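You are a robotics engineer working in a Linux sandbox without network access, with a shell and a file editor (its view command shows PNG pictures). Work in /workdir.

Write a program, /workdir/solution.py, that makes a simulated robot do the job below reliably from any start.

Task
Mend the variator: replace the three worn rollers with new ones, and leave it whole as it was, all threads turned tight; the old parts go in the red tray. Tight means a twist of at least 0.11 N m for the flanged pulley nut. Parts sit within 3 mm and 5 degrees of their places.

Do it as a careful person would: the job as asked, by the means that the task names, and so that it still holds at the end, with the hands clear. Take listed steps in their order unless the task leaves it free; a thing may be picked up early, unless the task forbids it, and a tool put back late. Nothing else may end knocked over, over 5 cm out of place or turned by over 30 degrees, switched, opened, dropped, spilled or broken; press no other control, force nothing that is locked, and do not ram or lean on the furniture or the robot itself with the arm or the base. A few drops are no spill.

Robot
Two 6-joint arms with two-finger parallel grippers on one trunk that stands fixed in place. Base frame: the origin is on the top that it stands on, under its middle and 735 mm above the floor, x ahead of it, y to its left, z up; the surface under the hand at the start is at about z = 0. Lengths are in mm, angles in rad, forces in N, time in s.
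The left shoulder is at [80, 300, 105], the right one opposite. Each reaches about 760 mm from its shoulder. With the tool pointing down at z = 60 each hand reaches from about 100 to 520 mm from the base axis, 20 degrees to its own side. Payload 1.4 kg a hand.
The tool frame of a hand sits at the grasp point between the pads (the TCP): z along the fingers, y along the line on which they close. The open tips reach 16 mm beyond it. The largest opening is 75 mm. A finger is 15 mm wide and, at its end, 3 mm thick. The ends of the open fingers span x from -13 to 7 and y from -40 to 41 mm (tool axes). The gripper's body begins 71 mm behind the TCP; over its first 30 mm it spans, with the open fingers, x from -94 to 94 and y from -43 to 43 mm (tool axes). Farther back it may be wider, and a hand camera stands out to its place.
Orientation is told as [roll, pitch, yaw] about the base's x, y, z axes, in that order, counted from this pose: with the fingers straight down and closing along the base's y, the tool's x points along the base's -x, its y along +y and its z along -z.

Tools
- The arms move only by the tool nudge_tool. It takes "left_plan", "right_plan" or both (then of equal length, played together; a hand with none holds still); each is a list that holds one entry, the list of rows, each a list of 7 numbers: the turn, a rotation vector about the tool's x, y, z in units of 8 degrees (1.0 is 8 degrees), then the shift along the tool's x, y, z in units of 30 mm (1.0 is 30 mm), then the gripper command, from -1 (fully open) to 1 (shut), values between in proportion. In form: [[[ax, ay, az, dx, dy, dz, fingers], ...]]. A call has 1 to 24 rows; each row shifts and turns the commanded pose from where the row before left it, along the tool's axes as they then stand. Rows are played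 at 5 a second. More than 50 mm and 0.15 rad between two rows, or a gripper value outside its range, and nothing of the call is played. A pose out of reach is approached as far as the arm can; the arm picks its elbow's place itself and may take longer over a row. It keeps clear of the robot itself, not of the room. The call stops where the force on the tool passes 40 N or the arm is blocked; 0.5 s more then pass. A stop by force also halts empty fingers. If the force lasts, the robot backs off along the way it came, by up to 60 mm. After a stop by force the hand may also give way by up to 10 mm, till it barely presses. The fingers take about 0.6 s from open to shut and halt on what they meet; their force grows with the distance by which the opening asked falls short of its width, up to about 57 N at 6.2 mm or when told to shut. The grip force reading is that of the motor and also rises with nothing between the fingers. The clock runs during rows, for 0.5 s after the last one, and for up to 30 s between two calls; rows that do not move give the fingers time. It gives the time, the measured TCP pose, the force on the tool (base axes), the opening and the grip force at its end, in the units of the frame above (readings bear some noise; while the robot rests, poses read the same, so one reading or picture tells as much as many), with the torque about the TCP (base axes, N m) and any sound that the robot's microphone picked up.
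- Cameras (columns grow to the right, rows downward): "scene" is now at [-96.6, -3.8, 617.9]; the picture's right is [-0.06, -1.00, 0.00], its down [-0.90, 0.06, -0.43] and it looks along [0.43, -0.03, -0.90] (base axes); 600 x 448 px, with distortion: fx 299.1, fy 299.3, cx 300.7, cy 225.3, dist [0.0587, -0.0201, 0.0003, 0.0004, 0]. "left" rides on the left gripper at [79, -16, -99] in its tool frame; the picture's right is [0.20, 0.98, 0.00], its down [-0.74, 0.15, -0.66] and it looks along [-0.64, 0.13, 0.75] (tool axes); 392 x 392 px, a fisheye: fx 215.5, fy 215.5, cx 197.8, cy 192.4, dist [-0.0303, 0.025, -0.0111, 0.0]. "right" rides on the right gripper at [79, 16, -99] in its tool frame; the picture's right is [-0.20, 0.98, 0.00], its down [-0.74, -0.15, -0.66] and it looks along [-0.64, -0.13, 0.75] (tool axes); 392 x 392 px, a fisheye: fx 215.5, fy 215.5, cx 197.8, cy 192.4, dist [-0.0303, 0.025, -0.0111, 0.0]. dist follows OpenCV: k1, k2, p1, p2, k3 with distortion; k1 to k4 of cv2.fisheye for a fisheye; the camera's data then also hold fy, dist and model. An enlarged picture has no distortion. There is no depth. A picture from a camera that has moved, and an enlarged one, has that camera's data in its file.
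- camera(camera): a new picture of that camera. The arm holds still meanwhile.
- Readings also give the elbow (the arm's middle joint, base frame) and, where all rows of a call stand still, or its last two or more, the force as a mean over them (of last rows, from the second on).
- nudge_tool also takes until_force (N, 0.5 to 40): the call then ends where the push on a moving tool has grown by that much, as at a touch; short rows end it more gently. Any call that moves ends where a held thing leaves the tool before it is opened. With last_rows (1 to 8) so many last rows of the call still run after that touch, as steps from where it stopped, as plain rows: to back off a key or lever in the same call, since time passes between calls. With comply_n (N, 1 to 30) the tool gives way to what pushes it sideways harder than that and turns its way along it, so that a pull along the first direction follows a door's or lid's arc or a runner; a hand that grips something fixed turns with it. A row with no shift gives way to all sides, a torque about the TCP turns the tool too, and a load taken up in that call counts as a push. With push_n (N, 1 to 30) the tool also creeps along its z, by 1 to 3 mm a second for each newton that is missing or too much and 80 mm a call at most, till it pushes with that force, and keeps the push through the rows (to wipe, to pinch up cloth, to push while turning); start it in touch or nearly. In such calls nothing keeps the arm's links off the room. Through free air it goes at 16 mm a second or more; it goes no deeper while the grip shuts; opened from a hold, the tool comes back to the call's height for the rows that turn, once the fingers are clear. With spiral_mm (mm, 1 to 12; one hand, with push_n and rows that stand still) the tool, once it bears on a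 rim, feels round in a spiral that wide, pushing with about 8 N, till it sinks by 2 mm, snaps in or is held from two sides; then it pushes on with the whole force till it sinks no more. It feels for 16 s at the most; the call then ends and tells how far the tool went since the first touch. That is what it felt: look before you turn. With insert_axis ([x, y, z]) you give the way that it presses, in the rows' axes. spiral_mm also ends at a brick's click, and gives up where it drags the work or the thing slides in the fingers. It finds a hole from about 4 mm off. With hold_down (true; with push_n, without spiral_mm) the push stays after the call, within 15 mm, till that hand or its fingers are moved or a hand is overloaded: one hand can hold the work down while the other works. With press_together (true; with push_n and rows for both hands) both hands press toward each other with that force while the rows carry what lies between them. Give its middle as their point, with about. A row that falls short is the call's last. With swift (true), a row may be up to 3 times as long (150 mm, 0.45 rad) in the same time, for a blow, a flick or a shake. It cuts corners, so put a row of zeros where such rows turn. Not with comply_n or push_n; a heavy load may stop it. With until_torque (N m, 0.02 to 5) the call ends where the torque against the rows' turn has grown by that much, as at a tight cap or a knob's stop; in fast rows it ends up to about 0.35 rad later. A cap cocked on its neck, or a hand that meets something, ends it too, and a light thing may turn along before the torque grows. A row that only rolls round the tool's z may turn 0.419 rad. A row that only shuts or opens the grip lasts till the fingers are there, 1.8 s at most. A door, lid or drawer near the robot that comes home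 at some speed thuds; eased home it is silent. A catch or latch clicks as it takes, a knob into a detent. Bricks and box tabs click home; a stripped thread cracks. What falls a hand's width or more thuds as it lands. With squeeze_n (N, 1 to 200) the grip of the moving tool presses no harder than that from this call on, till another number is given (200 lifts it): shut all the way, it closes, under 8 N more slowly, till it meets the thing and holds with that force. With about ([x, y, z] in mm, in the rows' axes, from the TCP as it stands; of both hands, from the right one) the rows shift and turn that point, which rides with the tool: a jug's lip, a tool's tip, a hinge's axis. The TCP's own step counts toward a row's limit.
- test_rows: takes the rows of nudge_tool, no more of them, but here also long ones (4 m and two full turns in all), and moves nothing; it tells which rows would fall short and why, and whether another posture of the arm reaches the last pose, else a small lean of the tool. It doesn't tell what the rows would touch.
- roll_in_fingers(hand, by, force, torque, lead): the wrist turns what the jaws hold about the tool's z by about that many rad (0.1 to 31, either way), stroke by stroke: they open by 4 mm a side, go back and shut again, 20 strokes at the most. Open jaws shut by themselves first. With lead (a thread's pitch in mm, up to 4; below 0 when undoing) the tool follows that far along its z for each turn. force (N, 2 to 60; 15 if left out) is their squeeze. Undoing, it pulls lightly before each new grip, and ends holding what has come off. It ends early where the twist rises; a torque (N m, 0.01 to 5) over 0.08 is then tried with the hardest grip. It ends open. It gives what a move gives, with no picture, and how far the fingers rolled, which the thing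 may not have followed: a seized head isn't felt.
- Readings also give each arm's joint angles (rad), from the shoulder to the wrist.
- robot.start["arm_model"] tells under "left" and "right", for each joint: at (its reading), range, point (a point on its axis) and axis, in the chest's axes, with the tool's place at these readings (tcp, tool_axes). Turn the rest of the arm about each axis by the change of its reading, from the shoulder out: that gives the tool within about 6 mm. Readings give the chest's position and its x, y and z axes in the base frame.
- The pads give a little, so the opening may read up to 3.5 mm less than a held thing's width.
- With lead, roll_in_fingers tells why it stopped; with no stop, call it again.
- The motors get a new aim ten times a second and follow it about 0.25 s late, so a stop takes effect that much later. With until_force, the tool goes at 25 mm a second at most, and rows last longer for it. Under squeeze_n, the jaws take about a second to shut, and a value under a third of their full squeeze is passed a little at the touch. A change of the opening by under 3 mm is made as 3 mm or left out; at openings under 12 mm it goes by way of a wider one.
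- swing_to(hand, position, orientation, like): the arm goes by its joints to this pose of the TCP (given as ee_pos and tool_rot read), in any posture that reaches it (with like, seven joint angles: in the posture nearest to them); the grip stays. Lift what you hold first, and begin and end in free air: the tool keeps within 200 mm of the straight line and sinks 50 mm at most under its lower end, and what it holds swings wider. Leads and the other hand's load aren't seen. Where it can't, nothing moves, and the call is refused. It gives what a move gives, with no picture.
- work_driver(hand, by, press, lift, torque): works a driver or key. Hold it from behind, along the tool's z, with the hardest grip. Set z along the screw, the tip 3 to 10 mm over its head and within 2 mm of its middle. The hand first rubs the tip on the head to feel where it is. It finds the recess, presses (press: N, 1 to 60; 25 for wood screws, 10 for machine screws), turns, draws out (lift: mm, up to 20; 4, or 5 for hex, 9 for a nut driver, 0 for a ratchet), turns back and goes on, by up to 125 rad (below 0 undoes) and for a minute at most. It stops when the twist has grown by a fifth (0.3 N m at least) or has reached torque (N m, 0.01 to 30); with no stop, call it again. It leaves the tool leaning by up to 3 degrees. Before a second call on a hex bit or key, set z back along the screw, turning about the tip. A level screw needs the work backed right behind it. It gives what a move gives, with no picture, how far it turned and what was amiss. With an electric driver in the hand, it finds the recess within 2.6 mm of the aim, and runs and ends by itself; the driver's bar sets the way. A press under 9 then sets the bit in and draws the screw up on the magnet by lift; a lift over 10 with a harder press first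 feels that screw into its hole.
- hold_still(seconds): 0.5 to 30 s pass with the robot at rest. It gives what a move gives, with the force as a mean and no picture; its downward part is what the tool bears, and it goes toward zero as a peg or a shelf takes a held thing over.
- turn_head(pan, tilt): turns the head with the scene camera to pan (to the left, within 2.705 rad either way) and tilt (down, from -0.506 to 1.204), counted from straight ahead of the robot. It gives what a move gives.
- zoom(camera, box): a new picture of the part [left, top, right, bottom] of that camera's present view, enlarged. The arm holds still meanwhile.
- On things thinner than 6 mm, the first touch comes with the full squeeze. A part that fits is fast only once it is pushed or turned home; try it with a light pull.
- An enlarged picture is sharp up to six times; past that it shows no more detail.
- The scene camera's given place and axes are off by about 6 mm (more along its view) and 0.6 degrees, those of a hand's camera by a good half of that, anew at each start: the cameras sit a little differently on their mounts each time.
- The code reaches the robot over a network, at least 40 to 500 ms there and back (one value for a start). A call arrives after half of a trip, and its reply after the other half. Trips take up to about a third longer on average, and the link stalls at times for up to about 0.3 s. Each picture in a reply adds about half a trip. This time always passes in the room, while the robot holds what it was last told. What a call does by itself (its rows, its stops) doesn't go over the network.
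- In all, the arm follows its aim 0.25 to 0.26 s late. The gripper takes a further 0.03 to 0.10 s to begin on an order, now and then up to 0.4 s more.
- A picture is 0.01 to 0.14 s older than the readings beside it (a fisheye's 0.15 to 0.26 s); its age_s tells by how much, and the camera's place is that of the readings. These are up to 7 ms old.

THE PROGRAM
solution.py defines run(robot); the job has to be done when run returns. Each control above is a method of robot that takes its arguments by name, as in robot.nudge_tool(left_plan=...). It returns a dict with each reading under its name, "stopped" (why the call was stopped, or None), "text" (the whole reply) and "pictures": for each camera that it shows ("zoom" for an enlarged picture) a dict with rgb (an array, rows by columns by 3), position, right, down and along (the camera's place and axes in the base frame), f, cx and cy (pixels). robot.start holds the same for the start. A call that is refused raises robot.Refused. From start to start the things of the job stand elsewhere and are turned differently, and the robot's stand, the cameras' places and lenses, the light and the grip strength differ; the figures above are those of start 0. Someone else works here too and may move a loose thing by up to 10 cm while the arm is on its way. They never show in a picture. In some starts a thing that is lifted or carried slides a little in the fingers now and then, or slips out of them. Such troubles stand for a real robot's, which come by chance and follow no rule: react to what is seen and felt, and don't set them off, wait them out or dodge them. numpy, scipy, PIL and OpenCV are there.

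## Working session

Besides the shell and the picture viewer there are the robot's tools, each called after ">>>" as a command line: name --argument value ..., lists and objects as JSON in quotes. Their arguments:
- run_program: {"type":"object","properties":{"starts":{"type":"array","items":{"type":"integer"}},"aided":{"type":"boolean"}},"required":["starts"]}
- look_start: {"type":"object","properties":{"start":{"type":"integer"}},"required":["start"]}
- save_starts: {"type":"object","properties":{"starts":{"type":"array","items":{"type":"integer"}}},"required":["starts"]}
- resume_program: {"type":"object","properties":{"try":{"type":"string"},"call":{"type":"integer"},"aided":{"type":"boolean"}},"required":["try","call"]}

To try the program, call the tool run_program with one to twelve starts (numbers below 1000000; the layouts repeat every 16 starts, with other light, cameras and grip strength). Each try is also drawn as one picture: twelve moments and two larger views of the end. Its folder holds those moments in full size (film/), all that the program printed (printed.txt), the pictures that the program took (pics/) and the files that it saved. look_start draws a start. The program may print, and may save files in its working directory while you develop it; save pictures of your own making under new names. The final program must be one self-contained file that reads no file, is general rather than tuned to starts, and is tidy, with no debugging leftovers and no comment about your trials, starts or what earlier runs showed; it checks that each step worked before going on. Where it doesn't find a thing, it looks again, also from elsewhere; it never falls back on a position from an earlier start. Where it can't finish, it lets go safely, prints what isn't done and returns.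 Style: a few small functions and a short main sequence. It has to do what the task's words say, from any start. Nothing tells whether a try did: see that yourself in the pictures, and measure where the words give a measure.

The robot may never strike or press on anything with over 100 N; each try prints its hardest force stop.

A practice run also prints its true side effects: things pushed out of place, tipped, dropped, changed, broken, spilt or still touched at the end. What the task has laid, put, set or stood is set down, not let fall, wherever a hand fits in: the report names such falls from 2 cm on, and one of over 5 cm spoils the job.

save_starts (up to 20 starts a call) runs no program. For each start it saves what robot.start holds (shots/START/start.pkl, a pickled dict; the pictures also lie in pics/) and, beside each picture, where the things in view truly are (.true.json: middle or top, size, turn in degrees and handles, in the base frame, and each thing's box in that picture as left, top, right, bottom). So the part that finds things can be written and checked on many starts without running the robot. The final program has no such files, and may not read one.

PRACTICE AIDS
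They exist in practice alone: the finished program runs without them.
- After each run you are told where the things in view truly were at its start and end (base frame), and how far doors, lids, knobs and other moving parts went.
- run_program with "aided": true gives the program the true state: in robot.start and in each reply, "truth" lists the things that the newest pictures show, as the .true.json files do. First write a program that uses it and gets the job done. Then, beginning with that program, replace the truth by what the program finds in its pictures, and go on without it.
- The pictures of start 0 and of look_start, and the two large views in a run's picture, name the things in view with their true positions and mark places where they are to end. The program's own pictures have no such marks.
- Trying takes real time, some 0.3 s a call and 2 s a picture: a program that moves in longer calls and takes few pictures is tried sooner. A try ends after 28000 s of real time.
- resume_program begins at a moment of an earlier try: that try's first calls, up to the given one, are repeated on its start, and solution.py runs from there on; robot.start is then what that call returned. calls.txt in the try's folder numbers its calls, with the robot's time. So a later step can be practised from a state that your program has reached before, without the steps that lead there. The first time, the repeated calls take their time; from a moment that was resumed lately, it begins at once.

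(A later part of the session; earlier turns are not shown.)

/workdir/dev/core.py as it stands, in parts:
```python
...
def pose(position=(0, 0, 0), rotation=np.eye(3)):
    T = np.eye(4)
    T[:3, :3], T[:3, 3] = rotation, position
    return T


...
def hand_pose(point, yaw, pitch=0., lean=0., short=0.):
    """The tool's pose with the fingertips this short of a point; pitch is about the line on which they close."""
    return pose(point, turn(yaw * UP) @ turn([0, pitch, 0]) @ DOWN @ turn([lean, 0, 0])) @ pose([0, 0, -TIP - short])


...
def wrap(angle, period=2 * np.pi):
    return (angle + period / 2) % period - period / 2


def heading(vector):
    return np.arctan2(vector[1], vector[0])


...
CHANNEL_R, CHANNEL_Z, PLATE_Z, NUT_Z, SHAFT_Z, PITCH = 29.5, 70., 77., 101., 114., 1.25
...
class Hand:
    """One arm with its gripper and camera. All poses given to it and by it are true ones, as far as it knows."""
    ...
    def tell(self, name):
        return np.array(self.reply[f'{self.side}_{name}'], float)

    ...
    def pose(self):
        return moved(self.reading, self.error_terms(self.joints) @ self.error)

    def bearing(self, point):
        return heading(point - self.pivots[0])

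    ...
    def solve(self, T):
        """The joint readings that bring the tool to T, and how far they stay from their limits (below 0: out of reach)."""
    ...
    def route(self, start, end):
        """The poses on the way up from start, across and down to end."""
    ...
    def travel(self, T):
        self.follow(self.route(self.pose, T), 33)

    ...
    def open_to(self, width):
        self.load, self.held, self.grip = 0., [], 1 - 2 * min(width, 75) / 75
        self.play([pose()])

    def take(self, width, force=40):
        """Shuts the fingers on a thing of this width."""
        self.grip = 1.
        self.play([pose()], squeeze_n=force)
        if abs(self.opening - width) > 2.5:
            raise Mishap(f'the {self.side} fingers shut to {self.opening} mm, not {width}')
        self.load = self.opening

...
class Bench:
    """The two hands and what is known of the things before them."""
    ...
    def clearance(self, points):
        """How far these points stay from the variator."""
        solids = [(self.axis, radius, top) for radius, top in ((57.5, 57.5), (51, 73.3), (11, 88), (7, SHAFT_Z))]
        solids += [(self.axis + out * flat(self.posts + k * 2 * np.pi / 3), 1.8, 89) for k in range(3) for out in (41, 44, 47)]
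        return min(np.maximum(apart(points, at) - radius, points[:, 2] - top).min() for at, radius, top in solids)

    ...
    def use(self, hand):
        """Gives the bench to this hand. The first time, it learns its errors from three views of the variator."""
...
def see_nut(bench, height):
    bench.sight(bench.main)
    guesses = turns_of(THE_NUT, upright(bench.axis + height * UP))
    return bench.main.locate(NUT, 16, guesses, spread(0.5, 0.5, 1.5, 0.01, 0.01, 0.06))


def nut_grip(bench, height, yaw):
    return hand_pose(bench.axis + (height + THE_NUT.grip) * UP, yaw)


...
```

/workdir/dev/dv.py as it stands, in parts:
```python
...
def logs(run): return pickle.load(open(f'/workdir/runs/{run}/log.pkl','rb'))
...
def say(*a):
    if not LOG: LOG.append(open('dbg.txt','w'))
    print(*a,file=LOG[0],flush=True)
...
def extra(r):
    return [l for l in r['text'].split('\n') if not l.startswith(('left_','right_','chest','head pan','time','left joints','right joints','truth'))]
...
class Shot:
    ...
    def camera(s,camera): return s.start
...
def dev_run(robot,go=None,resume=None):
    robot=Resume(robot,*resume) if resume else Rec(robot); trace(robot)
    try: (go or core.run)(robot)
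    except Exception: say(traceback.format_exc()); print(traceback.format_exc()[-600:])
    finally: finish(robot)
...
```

```bash
cd /workdir && grep -B11 "!! take" runs/017_start5/dbg.txt | cut -c1-150; echo; grep -B4 "!! locate" runs/017_start13/dbg.txt | cut -c1-150; for r in 017_start2 017_start5 017_start13 018_start7 018_start14; do echo $r; grep "until_torque" runs/$r/dbg.txt | cut -c7-175 | sed 's/{.*//' | tail -4; grep "locate" runs/$r/dbg.txt | tail -2 | cut -c1-100; done
```

```text
      #297 t601 r tip[ 179.7 -192.    48.7] rpy[ 1.2 -0.2 28.3] F[-0. -0.  1.] Tz-0.01 w32.1  1  
    locate #298 met 0.60 at [ 179.53 -193.48   -2.08] z [-0.    0.01  1.  ] yaw 106.7 shift [-0.47 -1.48 -2.08 -1.27 -0.77 48.44]
      #299 t604 r tip[ 180.6 -194.1   15.6] rpy[ 0.3  0.  46.6] F[-1. -1.  1.] Tz-0.04 w32.1  10  
    go  (2,) miss [-1.02  0.66  0.83 -0.17 -0.21  0.15]
    locate #300 met 0.50 at [ 179.   -192.73   -2.14] z [0.01 0.01 1.  ] yaw 106.3 shift [-0.53  0.76 -0.07  0.01  0.44 -0.38]
      #301 t605 r tip[ 180.4 -193.3   14.6] rpy[ 0.3 -0.1 46.8] F[ 0. -1.  2.] Tz-0.01 w32.1  8  
      #302 t607 r tip[ 180.4 -193.4   14.6] rpy[ 0.3 -0.1 46.8] F[ 1. -1.  1.] Tz0.04 w32.1  9  
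      #303 t608 r tip[ 180.3 -193.4   14.5] rpy[ 0.3 -0.1 46.8] F[-0. -0.  1.] Tz0.0 w32.1  9  
      #304 t609 r tip[ 180.3 -193.4   14.5] rpy[ 0.3 -0.1 46.8] F[ 0. -0.  1.] Tz-0.05 w32.1  9  
    go  (1,) miss [ -1.33   0.66 -12.19  -0.24  -0.12  -0.45]
      #305 t611 r tip[ 179.5 -194.1   13.1] rpy[ 0.3  0.3 46.7] F[ 1. -0.  0.] Tz0.04 w0.0  1 {'squeeze_n': 40} 
   !! take the right fingers shut to 0.0 mm, not 18.3

      #312 t688 l tip[157.4 170.4   5.1] rpy[-0.1  0.2 -8.1] F[-0. -0.  0.] Tz-0.02 w32.5  10  
    go  (1,) miss [ 0.6   0.5   0.69  0.08 -0.26 -0.23]
      #313 t689 l tip[156.8 170.5   4.7] rpy[-0.1  0.4 -8.2] F[0. 0. 1.] Tz-0.04 w18.5  1 {'squeeze_n': 40} 
      #314 t691 l tip[157.2 170.8  36. ] rpy[-0.4 -0.  -8.5] F[-0.  0. -2.] Tz0.02 w18.5  5  
   !! locate the left camera does not show the part where it should be
--
      #326 t713 l tip[161.  167.3   7. ] rpy[-0.6 -1.  -8.8] F[ 0. -1.  1.] Tz0.03 w32.5  10  
    go  (1,) miss [-0.47  0.26 -1.11  0.74  0.93 -0.05]
      #327 t714 l tip[160.5 168.1   5.7] rpy[-0.5 -0.9 -8.6] F[ 0. -1.  2.] Tz0.02 w18.5  1 {'squeeze_n': 40} 
      #328 t716 l tip[161.1 166.7  37.1] rpy[-0.8 -1.4 -8.8] F[-0.  1. -2.] Tz0.0 w18.5  5  
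   !! locate the left camera does not show the part where it should be
017_start2
#399 t963 r tip[270.1 -19.2 105.6] rpy[-0.8  0.3 24.5] F[4. 1. 4.] Tz0.09 w18.4  24 
#400 t971 r tip[271.  -19.6 105.4] rpy[ -0.7  -0.4 -34.8] F[2. 2. 1.] Tz0.2 w18.4  24 
#401 t972 r tip[271.  -19.6 105.4] rpy[ -0.7  -0.4 -34.8] F[1. 1. 1.] Tz0.21 w18.4  1 
#409 t987 r tip[270.6 -19.  105. ] rpy[  0.1   0.1 142.5] F[1. 1. 1.] Tz-0.05 w18.6 stopped in row 3 (right hand): the torque grew by the amount asked; the commanded pos
    locate #394 met 0.63 at [271.02 -19.88 101.15] z [-0.01  0.    1.  ] yaw 24.3 shift [ 0.43 -1.04
    locate #404 met 0.62 at [271.01 -19.81 100.49] z [-0.01  0.    1.  ] yaw -33.5 shift [ 0.43 -0.9
017_start5
#407 t873 r tip[271.3 -21.  103.7] rpy[ 0.1  0.3 23.8] F[0. 1. 0.] Tz0.02 w18.3  24 
#408 t881 r tip[271.5 -21.9 103.3] rpy[  0.   -0.1 -35.2] F[4. 3. 2.] Tz0.21 w18.3  24 
#409 t882 r tip[271.4 -22.  103.2] rpy[  0.   -0.1 -35.2] F[2. 2. 1.] Tz0.21 w18.3  1 
#417 t895 r tip[270.9 -21.3 106.4] rpy[  0.2   0.2 142.3] F[-1.  0.  0.] Tz-0.02 w18.3 stopped in row 3 (right hand): the torque grew by the amount asked; the commanded 
    locate #401 met 0.62 at [270.6  -21.09 101.23] z [-0.01  0.01  1.  ] yaw 23.9 shift [ 0.3  -0.18
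    locate #412 met 0.65 at [270.59 -21.16 100.41] z [-0.01  0.01  1.  ] yaw 26.0 shift [ 0.28 -0.26
017_start13
#433 t995 l tip[277.6  32.4 106.5] rpy[  -0.5   -1.  -139.6] F[0. 1. 1.] Tz0.03 w18.5  24 
#434 t996 l tip[277.6  32.4 106.5] rpy[  -0.5   -1.  -139.6] F[ 1. -0.  2.] Tz0.04 w18.5  1 
#442 t1015 l tip[276.2  33.1 105.4] rpy[  0.    0.9 -19.1] F[-3.  2.  0.] Tz0.04 w18.2  24 
#443 t1021 l tip[276.   34.  105.4] rpy[ -0.4   1.  -48. ] F[ 0. -1.  0.] Tz-0.01 w18.5 stopped in row 14 (left hand): the torque grew by the amount asked; the commanded
    locate #426 met 0.64 at [277.85  32.97 101.83] z [0.   0.02 1.  ] yaw -19.9 shift [-0.85  0.18  
    locate #437 met 0.64 at [277.79  33.06 101.33] z [0.   0.02 1.  ] yaw -19.5 shift [-0.9   0.26  
018_start7
#394 t781 l tip[222.   34.6 105.3] rpy[ -0.1  -0.  -87. ] F[ 2. -2.  2.] Tz0.06 w18.5  24 
#395 t786 l tip[223.6  33.8 105.1] rpy[   0.3    0.3 -146.6] F[ 2. -4.  0.] Tz0.16 w18.5  24 
#396 t787 l tip[223.6  33.8 105. ] rpy[   0.3    0.3 -146.6] F[ 2. -2.  1.] Tz0.14 w18.5  1 
#404 t802 l tip[222.1  33.6 107.1] rpy[-0.1  0.8 20.6] F[ 1. -1.  0.] Tz-0.01 w18.5 stopped in row 7 (left hand): the torque grew by the amount asked; the commanded pose
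    locate #388 met 0.63 at [222.59  33.4  101.45] z [0.01 0.01 1.  ] yaw -26.8 shift [-0.21 -0.46  
    locate #399 met 0.64 at [222.59  33.47 100.87] z [0.01 0.01 1.  ] yaw -26.2 shift [-0.21 -0.39  
018_start14
#402 t974 r tip[230.2 -71.4 104.9] rpy[-0.4 -0.1 24.7] F[1. 1. 1.] Tz0.02 w18.4  24 
#403 t981 r tip[230.3 -71.3 104.3] rpy[  0.3   0.1 -34.5] F[0. 2. 1.] Tz0.19 w18.4  24 
#404 t982 r tip[230.3 -71.3 104.3] rpy[  0.3   0.1 -34.5] F[1. 1. 0.] Tz0.19 w18.4  1 
#412 t998 r tip[231.5 -71.6 105.7] rpy[  0.6   0.4 137.4] F[1. 1. 2.] Tz-0.02 w18.4 stopped in row 6 (right hand): the torque grew by the amount asked; the commanded pos
    locate #397 met 0.61 at [230.5  -71.16 101.18] z [-0.01  0.01  1.  ] yaw 24.2 shift [ 0.3  -0.2 
    locate #407 met 0.63 at [230.58 -71.21 100.47] z [-0.01  0.01  1.  ] yaw 26.0 shift [ 0.39 -0.25
```

```bash
cd /workdir
cat > solution.py <<'E'
import sys; sys.path.insert(0,'/workdir/dev')
import dv
from dv import *
def go(robot):
    b=core.Bench(robot); h=b.use(b.main)
    h.open_to(32)
    h.travel(core.nut_grip(b,NUT_Z+20,h.bearing(b.axis)))
    nut=core.see_nut(b,NUT_Z)
    mid=h.bearing(b.axis); first=mid+wrap(heading(nut[:3,0])-mid-0.5,np.pi/3)+0.5
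    h.go(core.nut_grip(b,NUT_Z+1.5,first),1.0); h.take(18.3)
    def tn():
        r=robot.camera(camera=h.side); t=[t for t in r['truth'] if 'pulley nut' in t['name']]
        return [(k,v) for k,v in t[0].items() if k in('turn','turned','middle','turn_deg')] if t else None
    def step(d,pic):
        r=robot.nudge_tool(**{h.side+'_plan':[[[0,0,-d/8,0,0,0,1.],[0,0,0,0,0,0,1.],[0,0,0,0,0,0,1.],[0,0,0,0,0,0,1.]]]}); h.reply=r
        say('S',d,'yaw %.1f'%np.degrees(heading(h.pose[:3,1])-np.pi/2),'Tz',h.tell('ft_torque')[2],'w',h.opening,r['stopped'],[e[:80] for e in extra(r)][1:],tn() if pic else '')
        return r
    say(robot.camera(camera=h.side)['truth'][:8])
    for k in range(16): step(3,k%2)
    for k in range(44):
        r=step(-3,k%2)
        if 'crack' in r['text']: break
    for k in range(4): step(-3,1)
def run(robot): dv.dev_run(robot,go)
E
```

```text
(no output)
```

>>> run_program --starts '[2]' --aided true

```text
start 2: the program ran to its end; ended at 165 s after 116 calls; force stops 0; side effects: pulley nut is still touched; picture: runs/019_start2/film.png
truly, at the start (base frame, mm): finned sheave middle [275.0, -20.0, 33.0], turned -90.0 degrees; sliding sheave middle [275.0, -20.0, 67.0], turned -90.0 degrees; green roller middle [358.0, 122.0, 20.0], turned -140.0 degrees; green roller middle [121.0, 27.0, 10.0], turned -85.0 degrees; green roller middle [422.0, 55.0, 10.0], turned -131.0 degrees; dark ramp plate middle [274.0, -20.0, 89.0], turned -90.0 degrees; flanged pulley nut middle [275.0, -20.0, 108.0], turned -90.0 degrees; red tray top [245.0, -203.0, 4.0], turned -118.0 degrees; red plug boot middle [362.0, 310.0, 40.0], turned 0.0 degrees; new spark plug middle [360.0, 260.0, 39.0], turned -90.0 degrees; tall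 head nut middle [370.0, 360.0, 32.0], turned -90.0 degrees; tall head nut middle [325.0, 360.0, 32.0], turned -90.0 degrees; thick head washer middle [285.0, 310.0, 27.0], turned -90.0 degrees; tall head nut middle [370.0, 410.0, 32.0], turned -90.0 degrees; thick head washer middle [285.0, 260.0, 27.0], turned -90.0 degrees; wooden peg board middle [300.0, 335.0, 15.0], turned -90.0 degrees
truly, at the end (base frame, mm): finned sheave middle [275.0, -20.0, 33.0], turned -90.0 degrees; sliding sheave middle [275.0, -20.0, 67.0], turned -90.0 degrees; green roller middle [358.0, 122.0, 20.0], turned -140.0 degrees; green roller middle [121.0, 27.0, 10.0], turned -85.0 degrees; green roller middle [422.0, 55.0, 10.0], turned -131.0 degrees; dark ramp plate middle [274.0, -20.0, 89.0], turned -90.0 degrees; flanged pulley nut middle [275.0, -20.0, 108.0], turned -89.0 degrees; red tray top [245.0, -203.0, 4.0], turned -118.0 degrees; red plug boot middle [362.0, 310.0, 40.0], turned 0.0 degrees; new spark plug middle [360.0, 260.0, 39.0], turned -90.0 degrees; tall head nut middle [370.0, 360.0, 32.0], turned -90.0 degrees; tall head nut middle [325.0, 360.0, 32.0], turned -90.0 degrees; thick head washer middle [285.0, 310.0, 27.0], turned -90.0 degrees; tall head nut middle [370.0, 410.0, 32.0], turned -90.0 degrees; thick head washer middle [285.0, 260.0, 27.0], turned -90.0 degrees; wooden peg board middle [300.0, 335.0, 15.0], turned -90.0 degrees
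```

```bash
cd /workdir && grep "^S" runs/019_start2/dbg.txt | cut -c1-130 | awk 'NR<=48 || NR%4==0'; grep "^\[{" runs/019_start2/dbg.txt | grep -o "{[^{]*pulley nut[^}]*}"
```

```text
S 3 yaw 61.4 Tz -0.24 w 18.4 None [] 
S 3 yaw 64.2 Tz -0.19 w 18.4 None [] []
S 3 yaw 67.4 Tz -0.21 w 18.4 None [] 
S 3 yaw 70.5 Tz -0.15 w 18.4 None [] []
S 3 yaw 73.8 Tz -0.16 w 18.4 None [] 
S 3 yaw 76.7 Tz -0.15 w 18.4 None [] []
S 3 yaw 79.7 Tz -0.14 w 18.4 None [] 
S 3 yaw 83.0 Tz -0.1 w 18.4 None [] []
S 3 yaw 86.5 Tz -0.13 w 18.4 None [] 
S 3 yaw 89.6 Tz -0.04 w 18.4 None [] []
S 3 yaw -267.6 Tz -0.05 w 18.4 None [] 
S 3 yaw -264.3 Tz -0.05 w 18.4 None [] []
S 3 yaw -261.3 Tz -0.09 w 18.4 None [] 
S 3 yaw -258.4 Tz -0.04 w 18.4 None [] []
S 3 yaw -255.5 Tz -0.08 w 18.4 None [] 
S 3 yaw -252.7 Tz -0.07 w 18.4 None [] []
S -3 yaw -253.7 Tz 0.05 w 18.4 None [] 
S -3 yaw -256.6 Tz 0.09 w 18.4 None [] []
S -3 yaw -259.6 Tz 0.07 w 18.4 None [] 
S -3 yaw -263.0 Tz 0.04 w 18.4 None [] []
S -3 yaw -266.1 Tz 0.08 w 18.4 None [] 
S -3 yaw -268.8 Tz 0.05 w 18.4 None [] []
S -3 yaw 88.6 Tz 0.07 w 18.4 None [] 
S -3 yaw 85.5 Tz 0.1 w 18.4 None [] []
S -3 yaw 82.6 Tz 0.1 w 18.4 None [] 
S -3 yaw 79.4 Tz 0.1 w 18.4 None [] []
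S -3 yaw 76.8 Tz 0.18 w 18.4 None [] 
S -3 yaw 74.0 Tz 0.2 w 18.4 None [] []
S -3 yaw 71.1 Tz 0.14 w 18.4 None [] 
S -3 yaw 68.3 Tz 0.15 w 18.4 None [] []
S -3 yaw 65.4 Tz 0.24 w 18.4 None [] 
S -3 yaw 62.6 Tz 0.24 w 18.4 None [] []
S -3 yaw 59.4 Tz 0.2 w 18.4 None [] 
S -3 yaw 57.7 Tz 0.36 w 18.4 None [] []
S -3 yaw 55.8 Tz 0.56 w 18.6 None [] 
S -3 yaw 53.0 Tz 0.56 w 19.2 None [] []
S -3 yaw 50.1 Tz 0.62 w 19.4 None [] 
S -3 yaw 47.6 Tz 0.65 w 19.7 None [] []
S -3 yaw 44.5 Tz 0.63 w 20.0 None [] 
S -3 yaw 41.0 Tz 0.59 w 20.5 None [] []
S -3 yaw 37.8 Tz 0.61 w 20.5 None [] 
S -3 yaw 34.6 Tz 0.51 w 20.8 None [] []
S -3 yaw 31.1 Tz 0.52 w 20.8 None [] 
S -3 yaw 27.8 Tz 0.43 w 20.8 None [] []
S -3 yaw 24.2 Tz 0.35 w 20.8 None [] 
S -3 yaw 20.8 Tz 0.28 w 20.5 None [] []
S -3 yaw 17.5 Tz 0.23 w 20.2 None [] 
S -3 yaw 12.7 Tz -0.06 w 19.4 None [] []
S -3 yaw 1.9 Tz 0.14 w 18.1 None [] []
S -3 yaw -7.8 Tz 0.51 w 18.6 None [] []
S -3 yaw -20.9 Tz 0.4 w 19.2 None [] []
S -3 yaw -35.1 Tz 0.03 w 0.0 None [] []
{'name': 'flanged pulley nut', 'centre': [275.0, -20.0, 108.0], 'size': [27.0, 26.0, 14.0], 'yaw': -90.0, 'tilt': 0, 'foot_top_z': [101.0, 115.0]}
```

```bash
cd /workdir
cd dev && cat > t26.py <<'E'
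from dv import *
L=logs('018_start3')
for i in (318,319,391,397):
    n,k,r=L[i]; print(i,n,[e[:260] for e in extra(r)][1:])
L=logs('017_start5')
for i in (301,302):
    n,k,r=L[i]; print(i,n,[e[:260] for e in extra(r)][1:],[k for k in r if not k.startswith(('left','right'))])
import collections
L=logs('018_start3')
c=collections.Counter(r['text'][:230] for n,k,r in L if n=='test_rows')
for t,m in c.most_common(4): print(m,repr(t))
class R: start=L[0][2]
h=Hand(R,'left'); h.reply=L[395][2]
print(h.joints,h.solve(h.pose))
for T in h.route(h.pose,hand_pose((120,100,30),-1.2)): print(T[:3,3],*h.solve(T))
E
python3 t26.py
```

```text
318 nudge_tool []
319 nudge_tool []
391 nudge_tool []
397 test_rows []
301 nudge_tool [] ['stopped', 'text', 'time', 'chest position', 'chest axes', 'head pan, tilt', 'truth', 'pictures']
302 nudge_tool [] ['stopped', 'text', 'time', 'chest position', 'chest axes', 'head pan, tilt', 'truth', 'pictures']
7 'every row is in reach'
2 "left hand would fall short: row 5, 6, 7, 8, 9, 10 (row 5: the arm would meet the robot's body; short by 8.0 mm and 0.0 rad; no clear posture reaches the last pose from here)"
2 "left hand would fall short: row 6, 7, 8, 9, 10 (row 6: the arm would meet the robot's body; short by 54.0 mm and 0.0 rad; no clear posture reaches the last pose from here)"
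2 "left hand would fall short: row 5, 6, 7, 8, 9, 10 (row 5: the arm would meet the robot's body; short by 13.0 mm and 0.0 rad; no clear posture reaches the last pose from here)"
[ 0.24 -0.33  2.45  1.28  1.37  0.55] (array([ 0.24, -0.33,  2.45,  1.28,  1.37,  0.55]), np.float64(0.259149049240349))
[124.7 227.2  62.9] [ 0.24 -0.33  2.45  1.28  1.37  0.55] 0.259149049240349
[124.7 227.2  95. ] [ 0.24 -0.37  2.34  1.42  1.37  0.55] 0.1158364304063193
[189.55 154.34 155.  ] [ 0.46 -0.1   1.89  1.5   1.3   0.76] 0.03160879790346227
[172.26 140.62 155.  ] [ 0.66 -0.09  1.85  1.5   1.37  0.59] 0.04020312158169026
[154.78 127.17 155.  ] [ 0.87 -0.08  1.81  1.48  1.44  0.42] 0.053709553168090896
[137.39 113.59 155.  ] [ 1.07 -0.07  1.79  1.46  1.5   0.24] 0.07263495112198393
[120. 100. 155.] [ 1.27 -0.07  1.77  1.44  1.57  0.07] 0.09829734814858493
[120. 100.  95.] [ 1.27 -0.07  2.01  1.2   1.57  0.07] 0.33697685296689506
[120. 100.  46.] [ 1.27 -0.02  2.17  1.    1.57  0.07] 0.5391237936020629
```

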